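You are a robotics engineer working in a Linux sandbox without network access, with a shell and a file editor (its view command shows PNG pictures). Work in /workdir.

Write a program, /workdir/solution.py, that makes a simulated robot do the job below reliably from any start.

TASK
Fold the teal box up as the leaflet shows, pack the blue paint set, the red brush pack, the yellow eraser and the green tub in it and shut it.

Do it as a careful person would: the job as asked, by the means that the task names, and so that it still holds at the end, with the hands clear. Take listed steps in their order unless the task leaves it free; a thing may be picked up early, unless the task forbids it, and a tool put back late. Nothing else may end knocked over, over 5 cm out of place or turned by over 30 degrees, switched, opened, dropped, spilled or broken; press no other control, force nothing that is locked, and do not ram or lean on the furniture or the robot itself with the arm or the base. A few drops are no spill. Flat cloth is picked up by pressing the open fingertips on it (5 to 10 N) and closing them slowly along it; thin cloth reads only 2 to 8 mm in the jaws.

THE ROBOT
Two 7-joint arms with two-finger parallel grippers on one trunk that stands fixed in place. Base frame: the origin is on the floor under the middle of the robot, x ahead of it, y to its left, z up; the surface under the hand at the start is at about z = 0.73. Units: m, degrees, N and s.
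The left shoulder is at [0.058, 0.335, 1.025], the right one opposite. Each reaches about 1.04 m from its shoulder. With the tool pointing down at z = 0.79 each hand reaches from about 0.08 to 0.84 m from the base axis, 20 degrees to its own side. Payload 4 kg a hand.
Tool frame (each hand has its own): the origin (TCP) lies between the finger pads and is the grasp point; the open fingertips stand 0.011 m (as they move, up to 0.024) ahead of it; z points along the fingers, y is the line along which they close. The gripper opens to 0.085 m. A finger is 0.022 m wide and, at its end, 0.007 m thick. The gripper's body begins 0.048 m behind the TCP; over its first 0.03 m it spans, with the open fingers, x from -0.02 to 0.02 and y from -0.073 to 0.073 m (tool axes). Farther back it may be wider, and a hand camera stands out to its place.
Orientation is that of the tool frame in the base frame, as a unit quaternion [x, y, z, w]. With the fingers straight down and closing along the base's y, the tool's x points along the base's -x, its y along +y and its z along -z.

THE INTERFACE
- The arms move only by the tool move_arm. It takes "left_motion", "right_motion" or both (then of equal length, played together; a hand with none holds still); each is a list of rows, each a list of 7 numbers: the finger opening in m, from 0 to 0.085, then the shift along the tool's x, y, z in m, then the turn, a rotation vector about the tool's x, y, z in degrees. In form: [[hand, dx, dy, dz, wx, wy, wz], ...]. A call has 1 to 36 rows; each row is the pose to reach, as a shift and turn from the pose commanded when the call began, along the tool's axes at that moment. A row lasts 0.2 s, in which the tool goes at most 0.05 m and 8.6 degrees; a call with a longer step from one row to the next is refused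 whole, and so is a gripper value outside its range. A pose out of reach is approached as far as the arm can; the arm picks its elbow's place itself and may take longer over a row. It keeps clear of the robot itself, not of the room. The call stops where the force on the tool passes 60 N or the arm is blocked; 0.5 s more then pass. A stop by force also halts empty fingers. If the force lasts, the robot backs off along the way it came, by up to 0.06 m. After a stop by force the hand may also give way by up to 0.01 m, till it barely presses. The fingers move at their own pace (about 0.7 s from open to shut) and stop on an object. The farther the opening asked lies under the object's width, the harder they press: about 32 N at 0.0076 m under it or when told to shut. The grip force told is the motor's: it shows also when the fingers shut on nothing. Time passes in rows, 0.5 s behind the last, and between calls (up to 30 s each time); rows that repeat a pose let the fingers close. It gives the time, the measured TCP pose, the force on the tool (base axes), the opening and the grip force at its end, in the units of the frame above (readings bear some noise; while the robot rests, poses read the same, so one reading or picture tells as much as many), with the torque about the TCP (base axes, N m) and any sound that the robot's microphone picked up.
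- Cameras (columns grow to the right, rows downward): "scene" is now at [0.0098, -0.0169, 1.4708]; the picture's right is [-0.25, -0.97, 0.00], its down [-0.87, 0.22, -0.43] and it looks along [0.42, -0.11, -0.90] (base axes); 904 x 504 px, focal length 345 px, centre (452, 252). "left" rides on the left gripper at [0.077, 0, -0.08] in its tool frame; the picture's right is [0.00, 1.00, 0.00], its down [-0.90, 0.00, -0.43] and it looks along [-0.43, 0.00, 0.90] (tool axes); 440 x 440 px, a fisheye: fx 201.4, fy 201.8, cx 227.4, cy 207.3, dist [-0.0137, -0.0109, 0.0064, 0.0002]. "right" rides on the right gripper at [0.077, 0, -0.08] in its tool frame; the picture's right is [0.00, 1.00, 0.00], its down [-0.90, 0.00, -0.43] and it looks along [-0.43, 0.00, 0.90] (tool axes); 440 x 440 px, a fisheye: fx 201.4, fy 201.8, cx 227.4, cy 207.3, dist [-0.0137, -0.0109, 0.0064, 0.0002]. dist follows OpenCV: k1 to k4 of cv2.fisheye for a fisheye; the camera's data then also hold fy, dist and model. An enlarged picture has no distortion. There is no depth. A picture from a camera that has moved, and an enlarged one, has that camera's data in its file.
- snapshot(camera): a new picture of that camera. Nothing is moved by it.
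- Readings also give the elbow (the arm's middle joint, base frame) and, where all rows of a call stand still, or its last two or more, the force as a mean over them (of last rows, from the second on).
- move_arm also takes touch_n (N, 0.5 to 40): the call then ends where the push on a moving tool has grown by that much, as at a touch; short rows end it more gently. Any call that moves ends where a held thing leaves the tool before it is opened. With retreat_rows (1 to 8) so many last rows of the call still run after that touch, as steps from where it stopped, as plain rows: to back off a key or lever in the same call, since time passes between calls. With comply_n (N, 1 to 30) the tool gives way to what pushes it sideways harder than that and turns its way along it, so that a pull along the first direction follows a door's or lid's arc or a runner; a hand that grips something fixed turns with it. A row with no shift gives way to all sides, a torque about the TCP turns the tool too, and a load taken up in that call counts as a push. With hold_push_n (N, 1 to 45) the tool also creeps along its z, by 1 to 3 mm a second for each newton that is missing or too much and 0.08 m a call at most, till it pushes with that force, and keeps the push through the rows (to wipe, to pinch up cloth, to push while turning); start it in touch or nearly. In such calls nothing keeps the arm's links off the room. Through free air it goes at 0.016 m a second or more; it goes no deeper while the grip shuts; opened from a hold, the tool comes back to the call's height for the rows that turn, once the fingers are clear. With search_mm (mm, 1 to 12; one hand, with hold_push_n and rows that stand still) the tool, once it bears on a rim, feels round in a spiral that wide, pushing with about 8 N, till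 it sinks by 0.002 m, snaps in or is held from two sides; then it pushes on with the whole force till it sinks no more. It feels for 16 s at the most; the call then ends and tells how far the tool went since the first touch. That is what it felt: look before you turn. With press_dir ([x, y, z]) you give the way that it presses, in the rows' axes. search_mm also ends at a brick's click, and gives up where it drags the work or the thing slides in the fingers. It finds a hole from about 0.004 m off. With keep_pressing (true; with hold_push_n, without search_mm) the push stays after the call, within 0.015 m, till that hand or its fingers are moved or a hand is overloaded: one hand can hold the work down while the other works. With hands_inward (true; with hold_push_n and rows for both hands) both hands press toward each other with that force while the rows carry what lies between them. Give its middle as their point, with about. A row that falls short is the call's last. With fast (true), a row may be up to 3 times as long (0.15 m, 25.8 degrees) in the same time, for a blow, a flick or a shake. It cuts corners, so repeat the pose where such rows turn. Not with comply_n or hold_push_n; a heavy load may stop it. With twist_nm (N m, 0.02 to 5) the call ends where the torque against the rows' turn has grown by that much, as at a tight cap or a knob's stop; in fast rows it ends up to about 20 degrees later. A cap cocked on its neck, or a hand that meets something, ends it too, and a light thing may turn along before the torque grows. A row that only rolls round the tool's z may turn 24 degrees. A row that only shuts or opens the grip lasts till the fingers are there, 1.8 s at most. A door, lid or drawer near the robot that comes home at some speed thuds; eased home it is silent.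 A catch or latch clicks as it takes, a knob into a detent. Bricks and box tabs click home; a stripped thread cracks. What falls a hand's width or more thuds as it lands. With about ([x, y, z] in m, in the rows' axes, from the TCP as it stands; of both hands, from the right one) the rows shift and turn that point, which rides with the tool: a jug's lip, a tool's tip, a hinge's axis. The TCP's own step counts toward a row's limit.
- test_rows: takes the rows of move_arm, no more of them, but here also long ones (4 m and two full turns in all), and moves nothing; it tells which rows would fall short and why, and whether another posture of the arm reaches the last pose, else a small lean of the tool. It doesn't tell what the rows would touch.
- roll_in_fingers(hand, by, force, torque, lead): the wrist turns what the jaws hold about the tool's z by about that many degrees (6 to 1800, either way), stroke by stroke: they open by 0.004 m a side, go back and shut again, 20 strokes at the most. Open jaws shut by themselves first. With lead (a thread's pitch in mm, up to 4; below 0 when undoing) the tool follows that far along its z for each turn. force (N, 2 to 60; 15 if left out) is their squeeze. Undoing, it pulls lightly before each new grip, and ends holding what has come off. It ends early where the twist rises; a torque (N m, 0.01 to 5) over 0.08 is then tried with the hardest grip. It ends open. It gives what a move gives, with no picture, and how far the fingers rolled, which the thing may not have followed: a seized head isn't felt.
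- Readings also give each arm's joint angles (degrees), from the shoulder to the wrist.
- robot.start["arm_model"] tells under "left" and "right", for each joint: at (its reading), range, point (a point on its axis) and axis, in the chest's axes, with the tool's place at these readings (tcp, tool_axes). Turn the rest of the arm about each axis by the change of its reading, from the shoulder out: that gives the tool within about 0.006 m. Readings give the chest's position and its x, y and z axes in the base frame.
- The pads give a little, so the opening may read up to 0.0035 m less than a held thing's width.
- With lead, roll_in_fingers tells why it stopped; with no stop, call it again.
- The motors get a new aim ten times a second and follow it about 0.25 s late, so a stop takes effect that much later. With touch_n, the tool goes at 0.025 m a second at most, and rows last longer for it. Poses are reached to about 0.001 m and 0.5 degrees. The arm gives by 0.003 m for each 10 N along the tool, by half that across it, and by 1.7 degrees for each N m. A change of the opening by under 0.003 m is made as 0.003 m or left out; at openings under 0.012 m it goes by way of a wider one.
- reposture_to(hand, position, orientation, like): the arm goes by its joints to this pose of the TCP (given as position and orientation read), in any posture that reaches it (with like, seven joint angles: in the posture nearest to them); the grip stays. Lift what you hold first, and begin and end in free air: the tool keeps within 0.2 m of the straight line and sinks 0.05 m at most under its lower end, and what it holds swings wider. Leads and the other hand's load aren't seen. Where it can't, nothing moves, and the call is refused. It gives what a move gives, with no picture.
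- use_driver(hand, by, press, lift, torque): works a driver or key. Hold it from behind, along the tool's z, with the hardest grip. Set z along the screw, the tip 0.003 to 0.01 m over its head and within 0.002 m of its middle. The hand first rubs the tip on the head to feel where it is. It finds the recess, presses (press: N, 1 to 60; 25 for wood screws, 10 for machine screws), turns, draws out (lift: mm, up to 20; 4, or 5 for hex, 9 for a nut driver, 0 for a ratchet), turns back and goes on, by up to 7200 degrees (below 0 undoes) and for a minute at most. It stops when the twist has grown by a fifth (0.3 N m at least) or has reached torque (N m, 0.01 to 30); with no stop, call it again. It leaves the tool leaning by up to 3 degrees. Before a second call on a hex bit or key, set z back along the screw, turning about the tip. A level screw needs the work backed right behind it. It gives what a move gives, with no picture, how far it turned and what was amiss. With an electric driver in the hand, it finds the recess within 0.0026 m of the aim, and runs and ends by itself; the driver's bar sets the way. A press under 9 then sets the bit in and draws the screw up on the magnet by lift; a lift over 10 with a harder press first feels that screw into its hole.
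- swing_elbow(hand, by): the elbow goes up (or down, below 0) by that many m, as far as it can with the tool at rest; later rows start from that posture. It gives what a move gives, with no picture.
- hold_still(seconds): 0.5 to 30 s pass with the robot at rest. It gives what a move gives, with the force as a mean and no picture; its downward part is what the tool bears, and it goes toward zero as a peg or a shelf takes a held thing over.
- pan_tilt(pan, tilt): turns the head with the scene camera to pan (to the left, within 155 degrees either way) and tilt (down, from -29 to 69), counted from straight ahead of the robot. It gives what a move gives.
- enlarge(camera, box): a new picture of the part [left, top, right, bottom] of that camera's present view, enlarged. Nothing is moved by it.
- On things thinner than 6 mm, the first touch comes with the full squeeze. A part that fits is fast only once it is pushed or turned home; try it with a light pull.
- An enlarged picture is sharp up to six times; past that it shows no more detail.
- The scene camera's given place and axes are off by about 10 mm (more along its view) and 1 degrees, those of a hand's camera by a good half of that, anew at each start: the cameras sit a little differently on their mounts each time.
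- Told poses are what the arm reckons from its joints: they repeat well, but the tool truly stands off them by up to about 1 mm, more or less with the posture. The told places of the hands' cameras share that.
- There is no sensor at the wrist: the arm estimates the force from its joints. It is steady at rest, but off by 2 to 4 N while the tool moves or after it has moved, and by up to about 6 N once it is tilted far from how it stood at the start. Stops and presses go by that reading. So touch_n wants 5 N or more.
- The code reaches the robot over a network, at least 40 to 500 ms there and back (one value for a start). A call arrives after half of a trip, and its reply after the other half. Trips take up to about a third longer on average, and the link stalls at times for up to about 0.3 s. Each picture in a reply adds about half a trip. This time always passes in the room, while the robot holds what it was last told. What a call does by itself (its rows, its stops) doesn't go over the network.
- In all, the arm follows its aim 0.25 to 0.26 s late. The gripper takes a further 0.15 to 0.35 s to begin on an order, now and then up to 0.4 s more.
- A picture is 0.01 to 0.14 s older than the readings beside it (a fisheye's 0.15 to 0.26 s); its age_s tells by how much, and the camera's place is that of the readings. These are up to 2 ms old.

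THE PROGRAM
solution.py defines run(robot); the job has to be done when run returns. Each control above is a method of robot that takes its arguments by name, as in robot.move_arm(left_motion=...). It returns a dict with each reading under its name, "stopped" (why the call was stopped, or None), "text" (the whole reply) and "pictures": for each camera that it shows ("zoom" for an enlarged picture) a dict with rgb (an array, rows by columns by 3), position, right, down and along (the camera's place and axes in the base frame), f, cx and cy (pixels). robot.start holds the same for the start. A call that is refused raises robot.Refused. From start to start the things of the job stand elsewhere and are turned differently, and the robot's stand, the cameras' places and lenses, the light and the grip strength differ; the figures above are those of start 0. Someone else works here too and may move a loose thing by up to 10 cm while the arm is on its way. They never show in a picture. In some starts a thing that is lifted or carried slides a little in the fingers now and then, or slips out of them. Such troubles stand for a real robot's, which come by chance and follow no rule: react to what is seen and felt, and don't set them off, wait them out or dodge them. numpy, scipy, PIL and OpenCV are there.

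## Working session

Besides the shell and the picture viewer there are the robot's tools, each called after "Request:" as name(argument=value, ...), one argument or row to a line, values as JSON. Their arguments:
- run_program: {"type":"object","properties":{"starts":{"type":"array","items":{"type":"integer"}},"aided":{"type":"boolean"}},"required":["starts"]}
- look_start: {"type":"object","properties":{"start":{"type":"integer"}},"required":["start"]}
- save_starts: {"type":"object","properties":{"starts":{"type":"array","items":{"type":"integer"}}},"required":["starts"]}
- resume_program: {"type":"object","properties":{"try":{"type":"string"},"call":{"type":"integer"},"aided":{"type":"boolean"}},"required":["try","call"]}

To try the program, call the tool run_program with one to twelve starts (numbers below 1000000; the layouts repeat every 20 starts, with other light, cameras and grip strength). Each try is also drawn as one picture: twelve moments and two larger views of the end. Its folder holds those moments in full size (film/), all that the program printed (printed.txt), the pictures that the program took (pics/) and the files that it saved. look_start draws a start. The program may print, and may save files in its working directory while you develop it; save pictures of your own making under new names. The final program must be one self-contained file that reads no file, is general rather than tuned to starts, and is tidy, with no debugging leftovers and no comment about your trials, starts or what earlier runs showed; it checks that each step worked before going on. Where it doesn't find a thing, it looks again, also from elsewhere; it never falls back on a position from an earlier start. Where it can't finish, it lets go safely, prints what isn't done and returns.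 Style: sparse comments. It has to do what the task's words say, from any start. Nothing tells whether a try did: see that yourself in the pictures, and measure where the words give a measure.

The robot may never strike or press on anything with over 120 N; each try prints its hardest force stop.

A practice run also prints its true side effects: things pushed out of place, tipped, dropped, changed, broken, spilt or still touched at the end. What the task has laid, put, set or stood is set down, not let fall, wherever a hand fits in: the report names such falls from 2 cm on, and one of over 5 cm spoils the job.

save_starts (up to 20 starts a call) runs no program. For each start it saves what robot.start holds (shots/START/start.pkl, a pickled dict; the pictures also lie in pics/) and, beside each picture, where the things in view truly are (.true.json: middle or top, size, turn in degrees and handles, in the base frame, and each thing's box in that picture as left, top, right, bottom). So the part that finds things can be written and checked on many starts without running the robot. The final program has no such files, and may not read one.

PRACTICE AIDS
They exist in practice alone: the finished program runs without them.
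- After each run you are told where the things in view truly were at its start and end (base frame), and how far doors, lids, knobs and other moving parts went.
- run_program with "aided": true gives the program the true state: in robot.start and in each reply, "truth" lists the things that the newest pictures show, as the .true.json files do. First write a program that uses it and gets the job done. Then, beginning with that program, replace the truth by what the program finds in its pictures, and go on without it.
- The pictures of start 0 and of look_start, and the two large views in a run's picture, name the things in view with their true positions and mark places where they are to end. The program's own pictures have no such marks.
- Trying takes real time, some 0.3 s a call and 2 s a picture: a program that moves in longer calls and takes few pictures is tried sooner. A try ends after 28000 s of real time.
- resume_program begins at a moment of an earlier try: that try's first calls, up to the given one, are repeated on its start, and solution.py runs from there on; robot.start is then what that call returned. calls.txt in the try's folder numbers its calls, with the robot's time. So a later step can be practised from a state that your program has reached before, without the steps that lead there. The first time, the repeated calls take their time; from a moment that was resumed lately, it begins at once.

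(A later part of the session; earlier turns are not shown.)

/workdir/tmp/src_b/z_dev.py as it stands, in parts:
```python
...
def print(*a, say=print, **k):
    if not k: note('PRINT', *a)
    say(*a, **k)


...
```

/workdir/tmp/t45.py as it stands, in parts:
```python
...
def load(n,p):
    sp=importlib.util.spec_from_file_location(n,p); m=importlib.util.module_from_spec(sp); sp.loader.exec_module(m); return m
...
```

Request:
run_program(
  starts=[132,138,139,140,141,142,143],
)

```text
start 132: the program ran to its end; ended at 841 s after 354 calls; force stops 0; side effects: none; picture: runs/081_start132/film.png
truly, at the start (base frame, m): teal box middle [0.511, -0.265, 0.731], turned -156.0 degrees; blue paint set middle [0.472, 0.223, 0.752], turned 3.0 degrees; teal box inside top [0.512, -0.267, 0.733], turned -156.0 degrees; red brush pack middle [0.468, 0.311, 0.751], turned 3.0 degrees; yellow eraser middle [0.435, 0.124, 0.751], turned 3.0 degrees; green tub middle [0.519, 0.128, 0.76], turned 3.0 degrees; teal box left side middle [0.609, -0.221, 0.731], turned to -0.0 degrees (shut 90.0, open 0.0); teal box back wall middle [0.557, -0.368, 0.731], turned to -0.0 degrees (shut 90.0, open 0.0); teal box front wall middle [0.465, -0.163, 0.731], turned to -0.0 degrees (shut 90.0, open 0.0); teal box left back ear middle [0.655, -0.323, 0.731], turned to 0.0 degrees (shut 90.0, open 0.0); teal box right side middle [0.413, -0.31, 0.731], turned to -0.0 degrees (shut 90.0, open 0.0); teal box left front ear middle [0.562, -0.119, 0.731], turned to -0.0 degrees (shut 90.0, open 0.0); teal box wall top middle [0.453, -0.137, 0.731], turned to -0.0 degrees (shut 90.0, open 0.0); teal box right back ear middle [0.46, -0.411, 0.731], turned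 to 0.0 degrees (shut 90.0, open 0.0); teal box inner wall middle [0.441, -0.111, 0.731], turned to -0.0 degrees (shut 90.0, open 0.0); teal box right front ear middle [0.367, -0.207, 0.731], turned to -0.0 degrees (shut 90.0, open 0.0)
truly, at the end (base frame, m): teal box middle [0.459, -0.197, 0.731], turned 179.0 degrees; blue paint set middle [0.46, -0.201, 0.743], turned -1.0 degrees; teal box inside top [0.458, -0.199, 0.733], turned 179.0 degrees; red brush pack middle [0.457, -0.256, 0.742], turned 0.0 degrees; yellow eraser middle [0.431, -0.15, 0.742], turned -1.0 degrees; green tub middle [0.49, -0.156, 0.751], turned -91.0 degrees; teal box wall top middle [0.46, -0.113, 0.782], turned to 92.1 degrees (shut 90.0, open 0.0); teal box front wall middle [0.46, -0.11, 0.757], turned to 89.4 degrees (shut 90.0, open 0.0); teal box inner wall middle [0.46, -0.117, 0.757], turned to 87.0 degrees (shut 90.0, open 0.0); teal box lid flap middle [0.46, -0.121, 0.758], turned to 87.2 degrees (shut 90.0, open 0.0); teal box right front ear middle [0.408, -0.113, 0.757], turned to 89.6 degrees (shut 90.0, open 0.0); teal box back wall middle [0.457, -0.284, 0.757], turned to 88.5 degrees (shut 90.0, open 0.0); teal box right back ear middle [0.404, -0.279, 0.757], turned to 89.6 degrees (shut 90.0, open 0.0); teal box left back ear middle [0.51, -0.281, 0.757], turned to 89.6 degrees (shut 90.0, open 0.0); teal box lid middle [0.458, -0.203, 0.781], turned to 92.7 degrees (shut 90.0, open 0.0); teal box left lid wing middle [0.536, -0.202, 0.761], turned to 88.0 degrees (shut 90.0, open 0.0)
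truly, parts that move: teal box left side turns from 90 (shut) to 0 (open) degrees: -0 at the start, -0.1 to 148.6 on the way, 89.9 at the end; teal box back wall turns from 90 (shut) to 0 (open) degrees: -0 at the start, -0 to 90.5 on the way, 88.5 at the end; teal box front wall turns from 90 (shut) to 0 (open) degrees: -0 at the start, -0.1 to 90.6 on the way, 89.4 at the end; teal box left back ear turns from 90 (shut) to 0 (open) degrees: 0 at the start, -35.3 to 154.3 on the way, 89.6 at the end; teal box right side turns from 90 (shut) to 0 (open) degrees: -0 at the start, -0 to 146.7 on the way, 89.8 at the end; teal box left front ear turns from 90 (shut) to 0 (open) degrees: -0 at the start, -35.4 to 150.6 on the way, 89.6 at the end; teal box wall top turns from 90 (shut) to 0 (open) degrees: -0 at the start, -1.6 to 96.1 on the way, 92.1 at the end; teal box right back ear turns from 90 (shut) to 0 (open) degrees: 0 at the start, -27.9 to 154 on the way, 89.6 at the end
The box is folded, packed and shut.

start 138: the program ran to its end; ended at 855 s after 354 calls; force stops 0; side effects: none; picture: runs/081_start138/film.png
truly, at the start (base frame, m): teal box middle [0.564, -0.194, 0.731], turned 143.0 degrees; blue paint set middle [0.584, 0.256, 0.752], turned 60.0 degrees; teal box inside top [0.563, -0.195, 0.733], turned 143.0 degrees; red brush pack middle [0.508, 0.3, 0.751], turned 60.0 degrees; yellow eraser middle [0.648, 0.172, 0.751], turned 60.0 degrees; green tub middle [0.689, 0.245, 0.76], turned 60.0 degrees; teal box right side middle [0.479, -0.129, 0.731], turned to -0.0 degrees (shut 90.0, open 0.0); teal box back wall middle [0.496, -0.283, 0.731], turned to -0.0 degrees (shut 90.0, open 0.0); teal box right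 back ear middle [0.411, -0.218, 0.731], turned to 0.0 degrees (shut 90.0, open 0.0); teal box front wall middle [0.632, -0.105, 0.731], turned to -0.0 degrees (shut 90.0, open 0.0); teal box right front ear middle [0.547, -0.039, 0.731], turned to -0.0 degrees (shut 90.0, open 0.0); teal box left side middle [0.649, -0.259, 0.731], turned to -0.0 degrees (shut 90.0, open 0.0); teal box wall top middle [0.65, -0.082, 0.731], turned to -0.0 degrees (shut 90.0, open 0.0); starter goods board middle [0.595, 0.25, 0.736], turned 60.0 degrees; teal box left back ear middle [0.581, -0.348, 0.731], turned to 0.0 degrees (shut 90.0, open 0.0); teal box inner wall middle [0.667, -0.059, 0.731], turned to -0.0 degrees (shut 90.0, open 0.0)
truly, at the end (base frame, m): teal box middle [0.456, -0.218, 0.731], turned 171.0 degrees; blue paint set middle [0.457, -0.221, 0.743], turned -10.0 degrees; teal box inside top [0.455, -0.219, 0.733], turned 171.0 degrees; red brush pack middle [0.445, -0.276, 0.742], turned -10.0 degrees; yellow eraser middle [0.434, -0.168, 0.742], turned -9.0 degrees; green tub middle [0.493, -0.18, 0.751], turned 54.0 degrees; teal box wall top middle [0.469, -0.135, 0.783], turned to 89.8 degrees (shut 90.0, open 0.0); teal box front wall middle [0.469, -0.132, 0.757], turned to 89.4 degrees (shut 90.0, open 0.0); teal box inner wall middle [0.468, -0.139, 0.757], turned to 89.4 degrees (shut 90.0, open 0.0); teal box lid flap middle [0.467, -0.142, 0.758], turned to 89.2 degrees (shut 90.0, open 0.0); teal box right front ear middle [0.417, -0.127, 0.757], turned to 89.6 degrees (shut 90.0, open 0.0); teal box back wall middle [0.442, -0.303, 0.757], turned to 90.2 degrees (shut 90.0, open 0.0); teal box left back ear middle [0.496, -0.308, 0.757],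 turned to 89.7 degrees (shut 90.0, open 0.0); teal box right back ear middle [0.39, -0.292, 0.757], turned to 89.7 degrees (shut 90.0, open 0.0); teal box lid middle [0.455, -0.222, 0.781], turned to 91.0 degrees (shut 90.0, open 0.0); teal box right lid wing middle [0.379, -0.208, 0.761], turned to 87.9 degrees (shut 90.0, open 0.0)
truly, parts that move: teal box right side turns from 90 (shut) to 0 (open) degrees: -0 at the start, -0 to 146.6 on the way, 89.2 at the end; teal box back wall turns from 90 (shut) to 0 (open) degrees: -0 at the start, -0.8 to 90.5 on the way, 90.2 at the end; teal box right back ear turns from 90 (shut) to 0 (open) degrees: 0 at the start, -27.9 to 154.9 on the way, 89.7 at the end; teal box front wall turns from 90 (shut) to 0 (open) degrees: -0 at the start, -0.1 to 90.6 on the way, 89.4 at the end; teal box right front ear turns from 90 (shut) to 0 (open) degrees: -0 at the start, -27.9 to 154 on the way, 89.6 at the end; teal box left side turns from 90 (shut) to 0 (open) degrees: -0 at the start, -0 to 148.3 on the way, 89.2 at the end; teal box wall top turns from 90 (shut) to 0 (open) degrees: -0 at the start, -1.4 to 96.3 on the way, 89.8 at the end; teal box left back ear turns from 90 (shut) to 0 (open) degrees: 0 at the start, -34.3 to 153.8 on the way, 89.7 at the end
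The box is folded, packed and shut.

start 139: the program ran to its end; ended at 875 s after 335 calls; force stops 0; side effects: none; picture: runs/081_start139/film.png
truly, at the start (base frame, m): teal box middle [0.52, -0.163, 0.731], turned -179.0 degrees; blue paint set middle [0.593, 0.257, 0.752], turned -56.0 degrees; teal box inside top [0.52, -0.165, 0.733], turned -179.0 degrees; red brush pack middle [0.665, 0.307, 0.751], turned -56.0 degrees; yellow eraser middle [0.489, 0.236, 0.751], turned -56.0 degrees; green tub middle [0.537, 0.167, 0.76], turned -56.0 degrees; starter goods board middle [0.583, 0.25, 0.736], turned -56.0 degrees; teal box right front ear middle [0.411, -0.053, 0.731], turned to -0.0 degrees (shut 90.0, open 0.0); teal box right side middle [0.412, -0.165, 0.731], turned to -0.0 degrees (shut 90.0, open 0.0); teal box front wall middle [0.518, -0.051, 0.731], turned to -0.0 degrees (shut 90.0, open 0.0); teal box wall top middle [0.517, -0.022, 0.731], turned to -0.0 degrees (shut 90.0, open 0.0); teal box inner wall middle [0.516, 0.006, 0.731], turned to -0.0 degrees (shut 90.0, open 0.0); teal box right back ear middle [0.415, -0.277, 0.731], turned to 0.0 degrees (shut 90.0, open 0.0); teal box left front ear middle [0.625, -0.049, 0.731], turned to -0.0 degrees (shut 90.0, open 0.0); teal box back wall middle [0.522, -0.276, 0.731], turned to -0.0 degrees (shut 90.0, open 0.0); teal box left side middle [0.627, -0.161, 0.731], turned to -0.0 degrees (shut 90.0, open 0.0)
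truly, at the end (base frame, m): teal box middle [0.46, -0.195, 0.731], turned 180.0 degrees; blue paint set middle [0.461, -0.199, 0.743], turned -1.0 degrees; teal box inside top [0.46, -0.196, 0.733], turned 180.0 degrees; red brush pack middle [0.459, -0.255, 0.742], turned 0.0 degrees; yellow eraser middle [0.433, -0.147, 0.742], turned -1.0 degrees; green tub middle [0.49, -0.149, 0.751], turned -54.0 degrees; teal box wall top middle [0.461, -0.111, 0.782], turned to 91.7 degrees (shut 90.0, open 0.0); teal box front wall middle [0.461, -0.108, 0.757], turned to 89.4 degrees (shut 90.0, open 0.0); teal box inner wall middle [0.461, -0.115, 0.757], turned to 87.5 degrees (shut 90.0, open 0.0); teal box lid flap middle [0.461, -0.119, 0.757], turned to 88.2 degrees (shut 90.0, open 0.0); teal box right front ear middle [0.408, -0.111, 0.757], turned to 89.6 degrees (shut 90.0, open 0.0); teal box back wall middle [0.46, -0.281, 0.757], turned to 89.8 degrees (shut 90.0, open 0.0); teal box right back ear middle [0.407, -0.278, 0.757], turned to 89.6 degrees (shut 90.0, open 0.0); teal box left back ear middle [0.513, -0.278, 0.757], turned to 89.6 degrees (shut 90.0, open 0.0); teal box lid middle [0.46, -0.2, 0.78], turned to 91.9 degrees (shut 90.0, open 0.0); teal box left lid wing middle [0.538, -0.198, 0.76], turned to 88.2 degrees (shut 90.0, open 0.0)
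truly, parts that move: teal box right front ear turns from 90 (shut) to 0 (open) degrees: -0 at the start, -27.9 to 153.9 on the way, 89.6 at the end; teal box right side turns from 90 (shut) to 0 (open) degrees: -0 at the start, -0 to 146.7 on the way, 89.5 at the end; teal box front wall turns from 90 (shut) to 0 (open) degrees: -0 at the start, -0.1 to 90.7 on the way, 89.4 at the end; teal box wall top turns from 90 (shut) to 0 (open) degrees: -0 at the start, -1.5 to 94 on the way, 91.7 at the end; teal box inner wall turns from 90 (shut) to 0 (open) degrees: -0 at the start, -0 to 109.2 on the way, 87.5 at the end; teal box right back ear turns from 90 (shut) to 0 (open) degrees: 0 at the start, -27.9 to 154.6 on the way, 89.6 at the end; teal box left front ear turns from 90 (shut) to 0 (open) degrees: -0 at the start, -31.2 to 149.7 on the way, 89.6 at the end; teal box back wall turns from 90 (shut) to 0 (open) degrees: -0 at the start, -0.8 to 90.5 on the way, 89.8 at the end
The box is folded, packed and shut.

start 140: the program ran to its end; ended at 822 s after 368 calls; force stops 0; side effects: none; picture: runs/081_start140/film.png
truly, at the start (base frame, m): teal box middle [0.525, -0.21, 0.731], turned 147.0 degrees; blue paint set middle [0.664, 0.217, 0.752], turned -10.0 degrees; teal box inside top [0.524, -0.211, 0.733], turned 147.0 degrees; red brush pack middle [0.68, 0.304, 0.751], turned -10.0 degrees; yellow eraser middle [0.606, 0.129, 0.751], turned -10.0 degrees; green tub middle [0.689, 0.114, 0.76], turned -10.0 degrees; teal box right side middle [0.435, -0.151, 0.731], turned to 0.0 degrees (shut 90.0, open 0.0); teal box front wall middle [0.586, -0.116, 0.731], turned to -0.0 degrees (shut 90.0, open 0.0); teal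 box back wall middle [0.463, -0.304, 0.731], turned to -0.0 degrees (shut 90.0, open 0.0); teal box left side middle [0.614, -0.268, 0.731], turned to -0.0 degrees (shut 90.0, open 0.0); teal box right front ear middle [0.497, -0.057, 0.731], turned to -0.0 degrees (shut 90.0, open 0.0); teal box right back ear middle [0.374, -0.245, 0.731], turned to 0.0 degrees (shut 90.0, open 0.0); teal box wall top middle [0.602, -0.092, 0.731], turned to -0.0 degrees (shut 90.0, open 0.0); teal box inner wall middle [0.618, -0.068, 0.731], turned to -0.0 degrees (shut 90.0, open 0.0); teal box left front ear middle [0.676, -0.174, 0.731], turned to -0.0 degrees (shut 90.0, open 0.0); teal box left back ear middle [0.553, -0.362, 0.731], turned to 0.0 degrees (shut 90.0, open 0.0)
truly, at the end (base frame, m): teal box middle [0.441, -0.175, 0.731], turned 179.0 degrees; blue paint set middle [0.442, -0.177, 0.743], turned -2.0 degrees; teal box inside top [0.441, -0.176, 0.733], turned 179.0 degrees; red brush pack middle [0.44, -0.232, 0.742], turned -1.0 degrees; yellow eraser middle [0.415, -0.129, 0.742], turned -2.0 degrees; green tub middle [0.471, -0.13, 0.751], turned -14.0 degrees; teal box wall top middle [0.442, -0.091, 0.783], turned to 90.3 degrees (shut 90.0, open 0.0); teal box front wall middle [0.442, -0.088, 0.757], turned to 89.4 degrees (shut 90.0, open 0.0); teal box inner wall middle [0.442, -0.095, 0.757], turned to 88.9 degrees (shut 90.0, open 0.0); teal box lid flap middle [0.442, -0.099, 0.758], turned to 87.6 degrees (shut 90.0, open 0.0); teal box right front ear middle [0.389, -0.09, 0.757], turned to 89.6 degrees (shut 90.0, open 0.0); teal box back wall middle [0.439, -0.262, 0.757], turned to 88.8 degrees (shut 90.0, open 0.0); teal box left back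 ear middle [0.492, -0.258, 0.757], turned to 90.0 degrees (shut 90.0, open 0.0); teal box right back ear middle [0.386, -0.257, 0.757], turned to 90.0 degrees (shut 90.0, open 0.0); teal box lid middle [0.44, -0.181, 0.781], turned to 92.4 degrees (shut 90.0, open 0.0); teal box left lid wing middle [0.518, -0.179, 0.761], turned to 88.0 degrees (shut 90.0, open 0.0)
truly, parts that move: teal box right side turns from 90 (shut) to 0 (open) degrees: 0 at the start, 0 to 146.8 on the way, 89.7 at the end; teal box front wall turns from 90 (shut) to 0 (open) degrees: -0 at the start, -0.1 to 90.7 on the way, 89.4 at the end; teal box back wall turns from 90 (shut) to 0 (open) degrees: -0 at the start, -0.7 to 90.5 on the way, 88.8 at the end; teal box left side turns from 90 (shut) to 0 (open) degrees: -0 at the start, -0 to 146.8 on the way, 89.7 at the end; teal box right front ear turns from 90 (shut) to 0 (open) degrees: -0 at the start, -27.9 to 154.8 on the way, 89.6 at the end; teal box right back ear turns from 90 (shut) to 0 (open) degrees: 0 at the start, -27.9 to 155.1 on the way, 90 at the end; teal box wall top turns from 90 (shut) to 0 (open) degrees: -0 at the start, -1.6 to 92 on the way, 90.3 at the end; teal box inner wall turns from 90 (shut) to 0 (open) degrees: -0 at the start, -0 to 109.9 on the way, 88.9 at the end
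The box is folded, packed and shut.

start 141: the program ran to its end; ended at 859 s after 350 calls; force stops 0; side effects: none; picture: runs/081_start141/film.png
truly, at the start (base frame, m): teal box middle [0.472, -0.249, 0.731], turned 142.0 degrees; blue paint set middle [0.421, 0.212, 0.752], turned 36.0 degrees; teal box inside top [0.471, -0.251, 0.733], turned 142.0 degrees; red brush pack middle [0.37, 0.283, 0.751], turned 36.0 degrees; yellow eraser middle [0.444, 0.108, 0.751], turned 36.0 degrees; green tub middle [0.512, 0.157, 0.76], turned 36.0 degrees; teal box front wall middle [0.541, -0.161, 0.731], turned to -0.0 degrees (shut 90.0, open 0.0); teal box left side middle [0.557, -0.315, 0.731], turned to -0.0 degrees (shut 90.0, open 0.0); starter goods board middle [0.428, 0.202, 0.736], turned 36.0 degrees; teal box right side middle [0.388, -0.184, 0.731], turned to -0.0 degrees (shut 90.0, open 0.0); teal box wall top middle [0.559, -0.138, 0.731], turned to -0.0 degrees (shut 90.0, open 0.0); teal box back wall middle [0.403, -0.338, 0.731], turned to -0.0 degrees (shut 90.0, open 0.0); teal box left front ear middle [0.626, -0.227, 0.731], turned to -0.0 degrees (shut 90.0, open 0.0); teal box right front ear middle [0.457, -0.095, 0.731], turned to -0.0 degrees (shut 90.0, open 0.0); teal box inner wall middle [0.577, -0.116, 0.731], turned to -0.0 degrees (shut 90.0, open 0.0); teal box left back ear middle [0.488, -0.403, 0.731], turned to 0.0 degrees (shut 90.0, open 0.0)
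truly, at the end (base frame, m): teal box middle [0.46, -0.191, 0.731], turned 178.0 degrees; blue paint set middle [0.46, -0.195, 0.743], turned -3.0 degrees; teal box inside top [0.46, -0.193, 0.733], turned 178.0 degrees; red brush pack middle [0.457, -0.25, 0.742], turned -3.0 degrees; yellow eraser middle [0.434, -0.145, 0.742], turned -3.0 degrees; green tub middle [0.49, -0.148, 0.751], turned 34.0 degrees; teal box wall top middle [0.463, -0.108, 0.782], turned to 92.0 degrees (shut 90.0, open 0.0); teal box front wall middle [0.464, -0.104, 0.757], turned to 89.4 degrees (shut 90.0, open 0.0); teal box inner wall middle [0.463, -0.111, 0.757], turned to 87.2 degrees (shut 90.0, open 0.0); teal box lid flap middle [0.463, -0.115, 0.757], turned to 87.2 degrees (shut 90.0, open 0.0); teal box right front ear middle [0.411, -0.105, 0.757], turned to 89.6 degrees (shut 90.0, open 0.0); teal box back wall middle [0.456, -0.278, 0.757], turned to 88.8 degrees (shut 90.0, open 0.0); teal box left back ear middle [0.509, -0.277, 0.757], turned to 89.6 degrees (shut 90.0, open 0.0); teal box right back ear middle [0.403, -0.272, 0.757], turned to 89.6 degrees (shut 90.0, open 0.0); teal box lid middle [0.46, -0.197, 0.78], turned to 92.7 degrees (shut 90.0, open 0.0); teal box right lid wing middle [0.382, -0.191, 0.76], turned to 87.9 degrees (shut 90.0, open 0.0)
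truly, parts that move: teal box front wall turns from 90 (shut) to 0 (open) degrees: -0 at the start, -0.1 to 90.6 on the way, 89.4 at the end; teal box left side turns from 90 (shut) to 0 (open) degrees: -0 at the start, -0.1 to 149.1 on the way, 89.8 at the end; teal box right side turns from 90 (shut) to 0 (open) degrees: -0 at the start, -0 to 146.6 on the way, 89.6 at the end; teal box wall top turns from 90 (shut) to 0 (open) degrees: -0 at the start, -1.6 to 92.5 on the way, 92 at the end; teal box back wall turns from 90 (shut) to 0 (open) degrees: -0 at the start, -0.8 to 90.5 on the way, 88.8 at the end; teal box left front ear turns from 90 (shut) to 0 (open) degrees: -0 at the start, -38.2 to 149.5 on the way, 89.6 at the end; teal box right front ear turns from 90 (shut) to 0 (open) degrees: -0 at the start, -27.9 to 150 on the way, 89.6 at the end; teal box inner wall turns from 90 (shut) to 0 (open) degrees: -0 at the start, -0 to 109.6 on the way, 87.2 at the end
The box is folded, packed and shut.

start 142: the program ran to its end; ended at 813 s after 328 calls; force stops 0; side effects: none; picture: runs/081_start142/film.png
truly, at the start (base frame, m): teal box middle [0.481, -0.108, 0.731], turned -171.0 degrees; blue paint set middle [0.541, 0.208, 0.752], turned -108.0 degrees; teal box inside top [0.482, -0.11, 0.733], turned -171.0 degrees; red brush pack middle [0.625, 0.181, 0.751], turned -108.0 degrees; yellow eraser middle [0.462, 0.278, 0.751], turned -108.0 degrees; green tub middle [0.436, 0.198, 0.76], turned -108.0 degrees; teal box back wall middle [0.499, -0.219, 0.731], turned to -0.0 degrees (shut 90.0, open 0.0); teal box left side middle [0.587, -0.091, 0.731], turned to -0.0 degrees (shut 90.0, open 0.0); teal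 box left back ear middle [0.604, -0.202, 0.731], turned to 0.0 degrees (shut 90.0, open 0.0); starter box leaflet middle [0.767, -0.142, 0.863], turned -87.0 degrees; teal box right side middle [0.376, -0.125, 0.731], turned to -0.0 degrees (shut 90.0, open 0.0); teal box right back ear middle [0.393, -0.235, 0.731], turned to 0.0 degrees (shut 90.0, open 0.0); teal box front wall middle [0.464, 0.003, 0.731], turned to -0.0 degrees (shut 90.0, open 0.0); teal box lid middle [0.515, -0.325, 0.731], turned to 0.0 degrees (shut 90.0, open 0.0); teal box left front ear middle [0.57, 0.02, 0.731], turned to -0.0 degrees (shut 90.0, open 0.0); teal box left lid wing middle [0.612, -0.313, 0.731], turned to 0.0 degrees (shut 90.0, open 0.0)
truly, at the end (base frame, m): teal box middle [0.457, -0.192, 0.731], turned 179.0 degrees; blue paint set middle [0.459, -0.196, 0.743], turned 178.0 degrees; teal box inside top [0.457, -0.194, 0.733], turned 179.0 degrees; red brush pack middle [0.457, -0.251, 0.742], turned 179.0 degrees; yellow eraser middle [0.432, -0.146, 0.742], turned 178.0 degrees; green tub middle [0.486, -0.147, 0.751], turned -105.0 degrees; teal box wall top middle [0.459, -0.109, 0.782], turned to 92.0 degrees (shut 90.0, open 0.0); teal box front wall middle [0.459, -0.106, 0.757], turned to 89.4 degrees (shut 90.0, open 0.0); teal box inner wall middle [0.459, -0.113, 0.757], turned to 87.2 degrees (shut 90.0, open 0.0); teal box lid flap middle [0.459, -0.117, 0.757], turned to 86.7 degrees (shut 90.0, open 0.0); teal box right front ear middle [0.407, -0.108, 0.757], turned to 89.6 degrees (shut 90.0, open 0.0); teal box back wall middle [0.455, -0.28, 0.757], turned to 88.5 degrees (shut 90.0, open 0.0); teal box left back ear middle [0.508, -0.277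, 0.757], turned to 89.6 degrees (shut 90.0, open 0.0); teal box right back ear middle [0.402, -0.275, 0.757], turned to 89.6 degrees (shut 90.0, open 0.0); teal box lid middle [0.457, -0.199, 0.78], turned to 93.2 degrees (shut 90.0, open 0.0); teal box left lid wing middle [0.535, -0.198, 0.76], turned to 88.0 degrees (shut 90.0, open 0.0)
truly, parts that move: teal box back wall turns from 90 (shut) to 0 (open) degrees: -0 at the start, -0.9 to 90.5 on the way, 88.5 at the end; teal box left side turns from 90 (shut) to 0 (open) degrees: -0 at the start, -0 to 149.2 on the way, 89.8 at the end; teal box left back ear turns from 90 (shut) to 0 (open) degrees: 0 at the start, -38.1 to 154.3 on the way, 89.6 at the end; teal box right side turns from 90 (shut) to 0 (open) degrees: -0 at the start, -0 to 147.8 on the way, 89.8 at the end; teal box right back ear turns from 90 (shut) to 0 (open) degrees: 0 at the start, -32.4 to 155.5 on the way, 89.6 at the end; teal box front wall turns from 90 (shut) to 0 (open) degrees: -0 at the start, -0.1 to 90.7 on the way, 89.4 at the end; teal box lid turns from 90 (shut) to 0 (open) degrees: 0 at the start, 0 to 93.2 on the way, 93.2 at the end; teal box left front ear turns from 90 (shut) to 0 (open) degrees: -0 at the start, -38.2 to 149 on the way, 89.6 at the end
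The box is folded, packed and shut.

start 143: the program ran to its end; ended at 749 s after 332 calls; force stops 0; side effects: none; picture: runs/081_start143/film.png
truly, at the start (base frame, m): teal box middle [0.49, -0.135, 0.731], turned 162.0 degrees; blue paint set middle [0.567, 0.223, 0.752], turned -150.0 degrees; teal box inside top [0.489, -0.137, 0.733], turned 162.0 degrees; red brush pack middle [0.611, 0.147, 0.751], turned -150.0 degrees; yellow eraser middle [0.555, 0.328, 0.751], turned -150.0 degrees; green tub middle [0.482, 0.287, 0.76], turned -150.0 degrees; starter goods board middle [0.561, 0.234, 0.736], turned -150.0 degrees; teal box left side middle [0.592, -0.168, 0.731], turned to -0.0 degrees (shut 90.0, open 0.0); teal box back wall middle [0.455, -0.242, 0.731], turned to -0.0 degrees (shut 90.0, open 0.0); teal box front wall middle [0.524, -0.028, 0.731], turned to -0.0 degrees (shut 90.0, open 0.0); teal box left back ear middle [0.558, -0.274, 0.731], turned to 0.0 degrees (shut 90.0, open 0.0); teal box left front ear middle [0.626, -0.061, 0.731], turned to -0.0 degrees (shut 90.0, open 0.0); teal box right side middle [0.388, -0.102, 0.731], turned to -0.0 degrees (shut 90.0, open 0.0); teal box wall top middle [0.533, -0.001, 0.731], turned to -0.0 degrees (shut 90.0, open 0.0); starter box leaflet middle [0.741, -0.285, 0.863], turned -93.0 degrees; teal box inner wall middle [0.542, 0.027, 0.731], turned to -0.0 degrees (shut 90.0, open 0.0)
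truly, at the end (base frame, m): teal box middle [0.459, -0.194, 0.731], turned 177.0 degrees; blue paint set middle [0.464, -0.199, 0.743], turned 178.0 degrees; teal box inside top [0.459, -0.196, 0.733], turned 177.0 degrees; red brush pack middle [0.457, -0.255, 0.742], turned 178.0 degrees; yellow eraser middle [0.432, -0.149, 0.742], turned 177.0 degrees; green tub middle [0.49, -0.152, 0.751], turned -150.0 degrees; teal box wall top middle [0.462, -0.111, 0.782], turned to 91.9 degrees (shut 90.0, open 0.0); teal box front wall middle [0.463, -0.108, 0.757], turned to 89.4 degrees (shut 90.0, open 0.0); teal box inner wall middle [0.462, -0.115, 0.757], turned to 87.3 degrees (shut 90.0, open 0.0); teal box lid flap middle [0.462, -0.119, 0.758], turned to 87.9 degrees (shut 90.0, open 0.0); teal box right front ear middle [0.41, -0.109, 0.757], turned to 89.6 degrees (shut 90.0, open 0.0); teal box back wall middle [0.455, -0.281, 0.757], turned to 88.9 degrees (shut 90.0, open 0.0); teal box left back ear middle [0.508, -0.28, 0.757], turned to 89.6 degrees (shut 90.0, open 0.0); teal box right back ear middle [0.402, -0.275, 0.757], turned to 89.6 degrees (shut 90.0, open 0.0); teal box lid middle [0.458, -0.2, 0.781], turned to 92.1 degrees (shut 90.0, open 0.0); teal box right lid wing middle [0.381, -0.194, 0.761], turned to 87.9 degrees (shut 90.0, open 0.0)
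truly, parts that move: teal box left side turns from 90 (shut) to 0 (open) degrees: -0 at the start, -0 to 148.7 on the way, 89.8 at the end; teal box back wall turns from 90 (shut) to 0 (open) degrees: -0 at the start, -0.7 to 90.5 on the way, 88.9 at the end; teal box front wall turns from 90 (shut) to 0 (open) degrees: -0 at the start, -0.1 to 90.6 on the way, 89.4 at the end; teal box left back ear turns from 90 (shut) to 0 (open) degrees: 0 at the start, -36.5 to 153.3 on the way, 89.6 at the end; teal box left front ear turns from 90 (shut) to 0 (open) degrees: -0 at the start, -36.6 to 147.8 on the way, 89.6 at the end; teal box right side turns from 90 (shut) to 0 (open) degrees: -0 at the start, -0 to 146 on the way, 89.5 at the end; teal box wall top turns from 90 (shut) to 0 (open) degrees: -0 at the start, -1.4 to 94.1 on the way, 91.9 at the end; teal box inner wall turns from 90 (shut) to 0 (open) degrees: -0 at the start, -0 to 109.7 on the way, 87.3 at the end
The box is folded, packed and shut.
```

```bash
cd /workdir; cmp solution.py tmp/final_d.py && echo same; for d in runs/081_*; do echo "$d: $(cat $d/printed.txt | tr '\n' '|')"; done
cat > tmp/seq.py <<'E'
import sys,glob,json,os
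for d in sys.argv[1:]:
    s=[]
    for f in sorted(glob.glob(d+'/pics/*left.json')):
        n=int(os.path.basename(f)[:3])
        if n>150:
            p=json.load(open(f))['position']; s.append('%d:%s%.0f'%(n,'B' if p[1]<-0.04 else 'g',p[2]*1000-730))
    print(os.path.basename(d),len(s),' '.join(s))
E
python3 tmp/seq.py runs/081_*
```

```text
same
runs/081_start132: The box is folded, packed and shut.|
runs/081_start138: The box is folded, packed and shut.|
runs/081_start139: The box is folded, packed and shut.|
runs/081_start140: The box is folded, packed and shut.|
runs/081_start141: The box is folded, packed and shut.|
runs/081_start142: The box is folded, packed and shut.|
runs/081_start143: The box is folded, packed and shut.|
081_start132 14 299:g228 307:B192 311:B218 317:g209 325:B172 329:B198 334:g210 343:B174 347:B200 353:g221 365:g220 368:g219 376:B185 381:B212
081_start138 12 314:g227 322:B193 327:B219 332:g226 340:B188 344:B215 350:g211 358:B174 362:B200 367:g220 376:B183 380:B210
081_start139 12 287:g227 296:B193 300:B219 306:g209 315:B173 319:B200 325:g211 333:B174 338:B200 343:g221 351:B185 355:B212
081_start140 15 304:g229 314:g228 322:g216 324:g228 332:B191 337:B218 343:g209 351:B174 356:B201 361:g210 369:B175 373:B202 380:g221 388:B184 392:B210
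081_start141 12 308:g228 316:B190 321:B217 326:g209 334:B172 338:B199 344:g210 352:B174 356:B201 362:g221 371:B184 375:B211
081_start142 12 286:g228 295:B191 299:B218 304:g209 312:B172 317:B199 322:g211 330:B177 335:B203 340:g220 348:B184 352:B211
081_start143 12 289:g227 298:B192 302:B218 307:g209 315:B171 320:B198 325:g211 333:B175 337:B201 344:g221 352:B182 356:B214
```

Request:
run_program(
  starts=[144,145,146,147,148],
)

```text
start 144: the program ran to its end; ended at 786 s after 341 calls; force stops 0; side effects: none; picture: runs/082_start144/film.png
truly, at the start (base frame, m): teal box middle [0.392, -0.167, 0.731], turned 170.0 degrees; blue paint set middle [0.419, 0.258, 0.752], turned -42.0 degrees; teal box inside top [0.392, -0.168, 0.733], turned 170.0 degrees; red brush pack middle [0.478, 0.323, 0.751], turned -42.0 degrees; yellow eraser middle [0.323, 0.214, 0.751], turned -42.0 degrees; green tub middle [0.385, 0.158, 0.76], turned -42.0 degrees; starter goods board middle [0.411, 0.249, 0.736], turned -42.0 degrees; teal box left side middle [0.498, -0.185, 0.731], turned to -0.0 degrees (shut 90.0, open 0.0); teal box front wall middle [0.411, -0.056, 0.731], turned to -0.0 degrees (shut 90.0, open 0.0); starter box leaflet middle [0.669, -0.228, 0.863], turned -88.0 degrees; teal box left front ear middle [0.517, -0.075, 0.731], turned to -0.0 degrees (shut 90.0, open 0.0); teal box wall top middle [0.417, -0.028, 0.731], turned to -0.0 degrees (shut 90.0, open 0.0); teal box inner wall middle [0.421, 0.0, 0.731], turned to -0.0 degrees (shut 90.0, open 0.0); teal box back wall middle [0.372, -0.277, 0.731], turned to -0.0 degrees (shut 90.0, open 0.0); teal box right side middle [0.286, -0.148, 0.731], turned to -0.0 degrees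 (shut 90.0, open 0.0); teal box left back ear middle [0.478, -0.295, 0.731], turned to 0.0 degrees (shut 90.0, open 0.0)
truly, at the end (base frame, m): teal box middle [0.387, -0.13, 0.731], turned -170.0 degrees; blue paint set middle [0.389, -0.132, 0.743], turned 9.0 degrees; teal box inside top [0.387, -0.131, 0.733], turned -170.0 degrees; red brush pack middle [0.395, -0.188, 0.742], turned 10.0 degrees; yellow eraser middle [0.352, -0.088, 0.742], turned 9.0 degrees; green tub middle [0.407, -0.081, 0.751], turned -31.0 degrees; teal box wall top middle [0.372, -0.047, 0.782], turned to 93.3 degrees (shut 90.0, open 0.0); teal box front wall middle [0.372, -0.044, 0.757], turned to 89.5 degrees (shut 90.0, open 0.0); teal box inner wall middle [0.373, -0.051, 0.757], turned to 85.9 degrees (shut 90.0, open 0.0); teal box lid flap middle [0.374, -0.055, 0.757], turned to 87.0 degrees (shut 90.0, open 0.0); teal box back wall middle [0.402, -0.216, 0.757], turned to 88.7 degrees (shut 90.0, open 0.0); teal box right back ear middle [0.349, -0.221, 0.757], turned to 89.8 degrees (shut 90.0, open 0.0); teal box left back ear middle [0.453, -0.203, 0.757], turned to 89.9 degrees (shut 90.0, open 0.0); teal box lid middle [0.388, -0.136, 0.78], turned to 92.9 degrees (shut 90.0, open 0.0); teal box right lid wing middle [0.311, -0.146, 0.76], turned to 88.0 degrees (shut 90.0, open 0.0); teal box right side middle [0.306, -0.144, 0.757], turned to 89.7 degrees (shut 90.0, open 0.0)
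truly, parts that move: teal box left side turns from 90 (shut) to 0 (open) degrees: -0 at the start, -0 to 149.3 on the way, 89.5 at the end; teal box front wall turns from 90 (shut) to 0 (open) degrees: -0 at the start, -0.1 to 90.6 on the way, 89.5 at the end; teal box left front ear turns from 90 (shut) to 0 (open) degrees: -0 at the start, -38.9 to 149.6 on the way, 89.6 at the end; teal box wall top turns from 90 (shut) to 0 (open) degrees: -0 at the start, -1.4 to 93.6 on the way, 93.3 at the end; teal box inner wall turns from 90 (shut) to 0 (open) degrees: -0 at the start, -0 to 109.3 on the way, 85.9 at the end; teal box back wall turns from 90 (shut) to 0 (open) degrees: -0 at the start, -0.8 to 90.5 on the way, 88.7 at the end; teal box right side turns from 90 (shut) to 0 (open) degrees: -0 at the start, -0 to 146.9 on the way, 89.7 at the end; teal box left back ear turns from 90 (shut) to 0 (open) degrees: 0 at the start, -38.9 to 155.1 on the way, 89.9 at the end
The box is folded, packed and shut.

start 145: the program ran to its end; ended at 1008 s after 366 calls; force stops 0; side effects: none; picture: runs/082_start145/film.png
truly, at the start (base frame, m): teal box middle [0.39, -0.053, 0.731], turned 172.0 degrees; blue paint set middle [0.529, 0.292, 0.752], turned -140.0 degrees; teal box inside top [0.39, -0.055, 0.733], turned 172.0 degrees; red brush pack middle [0.586, 0.225, 0.751], turned -140.0 degrees; yellow eraser middle [0.498, 0.393, 0.751], turned -140.0 degrees; green tub middle [0.434, 0.339, 0.76], turned -140.0 degrees; starter goods board middle [0.521, 0.301, 0.736], turned -140.0 degrees; teal box front wall middle [0.406, 0.058, 0.731], turned to -0.0 degrees (shut 90.0, open 0.0); teal box right side middle [0.284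, -0.038, 0.731], turned to -0.0 degrees (shut 90.0, open 0.0); teal box wall top middle [0.41, 0.087, 0.731], turned to -0.0 degrees (shut 90.0, open 0.0); teal box right front ear middle [0.3, 0.073, 0.731], turned to -0.0 degrees (shut 90.0, open 0.0); teal box left side middle [0.496, -0.068, 0.731], turned to -0.0 degrees (shut 90.0, open 0.0); teal box back wall middle [0.375, -0.164, 0.731], turned to -0.0 degrees (shut 90.0, open 0.0); teal box inner wall middle [0.414, 0.115, 0.731], turned to -0.0 degrees (shut 90.0, open 0.0); teal box left front ear middle [0.512, 0.044, 0.731], turned to -0.0 degrees (shut 90.0, open 0.0); teal box right back ear middle [0.269, -0.149, 0.731], turned to 0.0 degrees (shut 90.0, open 0.0)
truly, at the end (base frame, m): teal box middle [0.396, -0.16, 0.731], turned -174.0 degrees; blue paint set middle [0.397, -0.165, 0.743], turned -175.0 degrees; teal box inside top [0.396, -0.162, 0.733], turned -174.0 degrees; red brush pack middle [0.402, -0.22, 0.742], turned -174.0 degrees; yellow eraser middle [0.363, -0.117, 0.742], turned -175.0 degrees; green tub middle [0.42, -0.109, 0.751], turned -132.0 degrees; teal box wall top middle [0.388, -0.077, 0.782], turned to 90.7 degrees (shut 90.0, open 0.0); teal box front wall middle [0.387, -0.074, 0.757], turned to 89.4 degrees (shut 90.0, open 0.0); teal box inner wall middle [0.388, -0.081, 0.757], turned to 88.5 degrees (shut 90.0, open 0.0); teal box lid flap middle [0.389, -0.084, 0.759], turned to 88.8 degrees (shut 90.0, open 0.0); teal box right front ear middle [0.336, -0.082, 0.757], turned to 89.6 degrees (shut 90.0, open 0.0); teal box back wall middle [0.404, -0.246, 0.757], turned to 89.6 degrees (shut 90.0, open 0.0); teal box left back ear middle [0.457, -0.238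, 0.757], turned to 90.0 degrees (shut 90.0, open 0.0); teal box right back ear middle [0.351, -0.248, 0.757], turned to 89.8 degrees (shut 90.0, open 0.0); teal box lid middle [0.396, -0.165, 0.781], turned to 91.3 degrees (shut 90.0, open 0.0); teal box right lid wing middle [0.319, -0.17, 0.761], turned to 87.9 degrees (shut 90.0, open 0.0)
truly, parts that move: teal box front wall turns from 90 (shut) to 0 (open) degrees: -0 at the start, -0.1 to 90.8 on the way, 89.4 at the end; teal box right side turns from 90 (shut) to 0 (open) degrees: -0 at the start, -0.4 to 146.5 on the way, 89.2 at the end; teal box wall top turns from 90 (shut) to 0 (open) degrees: -0 at the start, -1.6 to 91.6 on the way, 90.7 at the end; teal box right front ear turns from 90 (shut) to 0 (open) degrees: -0 at the start, -27.9 to 151.4 on the way, 89.6 at the end; teal box left side turns from 90 (shut) to 0 (open) degrees: -0 at the start, -0 to 147.6 on the way, 89.3 at the end; teal box back wall turns from 90 (shut) to 0 (open) degrees: -0 at the start, -0.9 to 90.5 on the way, 89.6 at the end; teal box inner wall turns from 90 (shut) to 0 (open) degrees: -0 at the start, -0 to 109.8 on the way, 88.5 at the end; teal box left front ear turns from 90 (shut) to 0 (open) degrees: -0 at the start, -31.5 to 150.2 on the way, 89.6 at the end
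The box is folded, packed and shut.

start 146: the program ran to its end; ended at 830 s after 360 calls; force stops 0; side effects: none; picture: runs/082_start146/film.png
truly, at the start (base frame, m): teal box middle [0.444, -0.288, 0.731], turned 157.0 degrees; blue paint set middle [0.425, 0.16, 0.752], turned -150.0 degrees; teal box inside top [0.443, -0.289, 0.733], turned 157.0 degrees; red brush pack middle [0.469, 0.084, 0.751], turned -150.0 degrees; yellow eraser middle [0.413, 0.265, 0.751], turned -150.0 degrees; green tub middle [0.341, 0.223, 0.76], turned -150.0 degrees; teal box wall top middle [0.5, -0.158, 0.731], turned to -0.0 degrees (shut 90.0, open 0.0); teal box front wall middle [0.488, -0.185, 0.731], turned to -0.0 degrees (shut 90.0, open 0.0); teal box inner wall middle [0.511, -0.132, 0.731], turned to -0.0 degrees (shut 90.0, open 0.0); teal box left front ear middle [0.587, -0.227, 0.731], turned to -0.0 degrees (shut 90.0, open 0.0); teal box right front ear middle [0.39, -0.142, 0.731], turned to -0.0 degrees (shut 90.0, open 0.0); teal box left side middle [0.542, -0.33, 0.731], turned to -0.0 degrees (shut 90.0, open 0.0); teal box right side middle [0.345, -0.245, 0.731], turned to -0.0 degrees (shut 90.0, open 0.0); starter goods board middle [0.419, 0.17, 0.736], turned -150.0 degrees; starter box leaflet middle [0.763, -0.068, 0.863], turned -82.0 degrees; teal box back wall middle [0.399, -0.391, 0.731], turned to -0.0 degrees (shut 90.0, open 0.0)
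truly, at the end (base frame, m): teal box middle [0.456, -0.207, 0.731], turned 179.0 degrees; blue paint set middle [0.459, -0.21, 0.743], turned 180.0 degrees; teal box inside top [0.456, -0.209, 0.733], turned 179.0 degrees; red brush pack middle [0.454, -0.265, 0.742], turned 180.0 degrees; yellow eraser middle [0.426, -0.161, 0.742], turned 179.0 degrees; green tub middle [0.485, -0.161, 0.751], turned -148.0 degrees; teal box wall top middle [0.457, -0.123, 0.783], turned to 90.1 degrees (shut 90.0, open 0.0); teal box front wall middle [0.457, -0.12, 0.757], turned to 89.4 degrees (shut 90.0, open 0.0); teal box inner wall middle [0.457, -0.127, 0.757], turned to 89.1 degrees (shut 90.0, open 0.0); teal box lid flap middle [0.457, -0.131, 0.757], turned to 88.4 degrees (shut 90.0, open 0.0); teal box right front ear middle [0.405, -0.123, 0.757], turned to 89.6 degrees (shut 90.0, open 0.0); teal box back wall middle [0.455, -0.294, 0.757], turned to 89.7 degrees (shut 90.0, open 0.0); teal box right back ear middle [0.402, -0.29, 0.757], turned to 89.6 degrees (shut 90.0, open 0.0); teal box left back ear middle [0.508, -0.291, 0.757], turned to 89.6 degrees (shut 90.0, open 0.0); teal box lid middle [0.456, -0.212, 0.78], turned to 91.7 degrees (shut 90.0, open 0.0); starter goods board middle [0.419, 0.17, 0.736], turned -150.0 degrees
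truly, parts that move: teal box wall top turns from 90 (shut) to 0 (open) degrees: -0 at the start, -1.3 to 96.8 on the way, 90.1 at the end; teal box front wall turns from 90 (shut) to 0 (open) degrees: -0 at the start, -0.1 to 90.6 on the way, 89.4 at the end; teal box inner wall turns from 90 (shut) to 0 (open) degrees: -0 at the start, -0 to 110 on the way, 89.1 at the end; teal box left front ear turns from 90 (shut) to 0 (open) degrees: -0 at the start, -39.3 to 148.7 on the way, 89.6 at the end; teal box right front ear turns from 90 (shut) to 0 (open) degrees: -0 at the start, -27.8 to 150.7 on the way, 89.6 at the end; teal box left side turns from 90 (shut) to 0 (open) degrees: -0 at the start, -0 to 149.4 on the way, 89.3 at the end; teal box right side turns from 90 (shut) to 0 (open) degrees: -0 at the start, -0 to 146.1 on the way, 89.3 at the end; teal box back wall turns from 90 (shut) to 0 (open) degrees: -0 at the start, -0.8 to 90.5 on the way, 89.7 at the end
The box is folded, packed and shut.

start 147: the program ran to its end; ended at 839 s after 332 calls; force stops 0; side effects: none; picture: runs/082_start147/film.png
truly, at the start (base frame, m): teal box middle [0.497, -0.15, 0.731], turned -171.0 degrees; blue paint set middle [0.565, 0.235, 0.752], turned -163.0 degrees; teal box inside top [0.498, -0.152, 0.733], turned -171.0 degrees; red brush pack middle [0.591, 0.151, 0.751], turned -163.0 degrees; yellow eraser middle [0.576, 0.34, 0.751], turned -163.0 degrees; green tub middle [0.496, 0.315, 0.76], turned -163.0 degrees; starter goods board middle [0.561, 0.247, 0.736], turned -163.0 degrees; teal box front wall middle [0.479, -0.039, 0.731], turned to -0.0 degrees (shut 90.0, open 0.0); teal box wall top middle [0.475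, -0.011, 0.731], turned to -0.0 degrees (shut 90.0, open 0.0); teal box right front ear middle [0.374, -0.056, 0.731], turned to -0.0 degrees (shut 90.0, open 0.0); teal box inner wall middle [0.47, 0.017, 0.731], turned to -0.0 degrees (shut 90.0, open 0.0); teal box right side middle [0.391, -0.167, 0.731], turned to -0.0 degrees (shut 90.0, open 0.0); teal box left front ear middle [0.585, -0.022, 0.731], turned to -0.0 degrees (shut 90.0, open 0.0); teal box left side middle [0.603, -0.133, 0.731], turned to -0.0 degrees (shut 90.0, open 0.0); teal box back wall middle [0.515, -0.261, 0.731], turned to -0.0 degrees (shut 90.0, open 0.0); teal box right back ear middle [0.409, -0.277, 0.731], turned to 0.0 degrees (shut 90.0, open 0.0)
truly, at the end (base frame, m): teal box middle [0.459, -0.194, 0.731], turned 179.0 degrees; blue paint set middle [0.461, -0.198, 0.743], turned 179.0 degrees; teal box inside top [0.459, -0.196, 0.733], turned 179.0 degrees; red brush pack middle [0.458, -0.255, 0.742], turned 179.0 degrees; yellow eraser middle [0.432, -0.147, 0.742], turned 179.0 degrees; green tub middle [0.488, -0.148, 0.751], turned -164.0 degrees; teal box wall top middle [0.461, -0.111, 0.782], turned to 91.5 degrees (shut 90.0, open 0.0); teal box front wall middle [0.461, -0.107, 0.757], turned to 89.4 degrees (shut 90.0, open 0.0); teal box inner wall middle [0.461, -0.114, 0.757], turned to 87.7 degrees (shut 90.0, open 0.0); teal box lid flap middle [0.461, -0.118, 0.758], turned to 87.3 degrees (shut 90.0, open 0.0); teal box right front ear middle [0.409, -0.11, 0.757], turned to 89.6 degrees (shut 90.0, open 0.0); teal box back wall middle [0.457, -0.281, 0.757], turned to 88.6 degrees (shut 90.0, open 0.0); teal box right back ear middle [0.404, -0.276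, 0.757], turned to 89.6 degrees (shut 90.0, open 0.0); teal box left back ear middle [0.511, -0.279, 0.757], turned to 89.6 degrees (shut 90.0, open 0.0); teal box lid middle [0.459, -0.2, 0.781], turned to 92.7 degrees (shut 90.0, open 0.0); teal box left lid wing middle [0.537, -0.199, 0.761], turned to 87.9 degrees (shut 90.0, open 0.0)
truly, parts that move: teal box front wall turns from 90 (shut) to 0 (open) degrees: -0 at the start, -0.1 to 90.8 on the way, 89.4 at the end; teal box wall top turns from 90 (shut) to 0 (open) degrees: -0 at the start, -1.6 to 91.6 on the way, 91.5 at the end; teal box right front ear turns from 90 (shut) to 0 (open) degrees: -0 at the start, -30.7 to 151.5 on the way, 89.6 at the end; teal box inner wall turns from 90 (shut) to 0 (open) degrees: -0 at the start, -0 to 109.4 on the way, 87.7 at the end; teal box right side turns from 90 (shut) to 0 (open) degrees: -0 at the start, -0 to 147.4 on the way, 89.5 at the end; teal box left front ear turns from 90 (shut) to 0 (open) degrees: -0 at the start, -29.9 to 150.7 on the way, 89.6 at the end; teal box left side turns from 90 (shut) to 0 (open) degrees: -0 at the start, -0 to 147.3 on the way, 89.5 at the end; teal box back wall turns from 90 (shut) to 0 (open) degrees: -0 at the start, -0.8 to 90.5 on the way, 88.6 at the end
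The box is folded, packed and shut.

start 148: the program ran to its end; ended at 816 s after 338 calls; force stops 0; side effects: none; picture: runs/082_start148/film.png
truly, at the start (base frame, m): teal box middle [0.465, -0.171, 0.731], turned 164.0 degrees; blue paint set middle [0.382, 0.274, 0.752], turned 95.0 degrees; teal box inside top [0.465, -0.173, 0.733], turned 164.0 degrees; red brush pack middle [0.294, 0.266, 0.751], turned 95.0 degrees; yellow eraser middle [0.482, 0.241, 0.751], turned 95.0 degrees; green tub middle [0.475, 0.324, 0.76], turned 95.0 degrees; teal box front wall middle [0.496, -0.063, 0.731], turned to -0.0 degrees (shut 90.0, open 0.0); teal box wall top middle [0.504, -0.036, 0.731], turned to -0.0 degrees (shut 90.0, open 0.0); teal box right front ear middle [0.394, -0.034, 0.731], turned to -0.0 degrees (shut 90.0, open 0.0); teal box inner wall middle [0.512, -0.008, 0.731], turned to -0.0 degrees (shut 90.0, open 0.0); teal box right side middle [0.362, -0.142, 0.731], turned to -0.0 degrees (shut 90.0, open 0.0); starter goods board middle [0.394, 0.275, 0.736], turned 95.0 degrees; teal box left front ear middle [0.599, -0.093, 0.731], turned to -0.0 degrees (shut 90.0, open 0.0); teal box left side middle [0.568, -0.201, 0.731], turned to -0.0 degrees (shut 90.0, open 0.0); teal box back wall middle [0.434, -0.279, 0.731], turned to -0.0 degrees (shut 90.0, open 0.0); teal box right back ear middle [0.332, -0.249, 0.731], turned to 0.0 degrees (shut 90.0, open 0.0)
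truly, at the end (base frame, m): teal box middle [0.459, -0.198, 0.731], turned 179.0 degrees; blue paint set middle [0.456, -0.202, 0.743], turned 178.0 degrees; teal box inside top [0.459, -0.199, 0.733], turned 179.0 degrees; red brush pack middle [0.457, -0.259, 0.742], turned -1.0 degrees; yellow eraser middle [0.432, -0.151, 0.742], turned -2.0 degrees; green tub middle [0.489, -0.153, 0.751], turned 94.0 degrees; teal box wall top middle [0.461, -0.114, 0.782], turned to 91.3 degrees (shut 90.0, open 0.0); teal box front wall middle [0.462, -0.111, 0.757], turned to 89.4 degrees (shut 90.0, open 0.0); teal box inner wall middle [0.461, -0.118, 0.757], turned to 87.9 degrees (shut 90.0, open 0.0); teal box lid flap middle [0.461, -0.122, 0.758], turned to 87.0 degrees (shut 90.0, open 0.0); teal box right front ear middle [0.409, -0.113, 0.757], turned to 89.6 degrees (shut 90.0, open 0.0); teal box back wall middle [0.457, -0.285, 0.757], turned to 88.3 degrees (shut 90.0, open 0.0); teal box right back ear middle [0.404, -0.28, 0.757], turned to 89.5 degrees (shut 90.0, open 0.0); teal box left back ear middle [0.511, -0.282, 0.757], turned to 89.6 degrees (shut 90.0, open 0.0); teal box lid middle [0.459, -0.204, 0.781], turned to 92.9 degrees (shut 90.0, open 0.0); teal box right lid wing middle [0.382, -0.199, 0.761], turned to 88.0 degrees (shut 90.0, open 0.0)
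truly, parts that move: teal box front wall turns from 90 (shut) to 0 (open) degrees: -0 at the start, -0.1 to 90.8 on the way, 89.4 at the end; teal box wall top turns from 90 (shut) to 0 (open) degrees: -0 at the start, -1.6 to 94.1 on the way, 91.3 at the end; teal box right front ear turns from 90 (shut) to 0 (open) degrees: -0 at the start, -27.9 to 154.6 on the way, 89.6 at the end; teal box inner wall turns from 90 (shut) to 0 (open) degrees: -0 at the start, -0 to 104.2 on the way, 87.9 at the end; teal box right side turns from 90 (shut) to 0 (open) degrees: -0 at the start, -0 to 146.7 on the way, 89.4 at the end; teal box left front ear turns from 90 (shut) to 0 (open) degrees: -0 at the start, -36.3 to 148 on the way, 89.6 at the end; teal box left side turns from 90 (shut) to 0 (open) degrees: -0 at the start, -0 to 148.8 on the way, 89.5 at the end; teal box back wall turns from 90 (shut) to 0 (open) degrees: -0 at the start, -0.7 to 90.5 on the way, 88.3 at the end
The box is folded, packed and shut.
```

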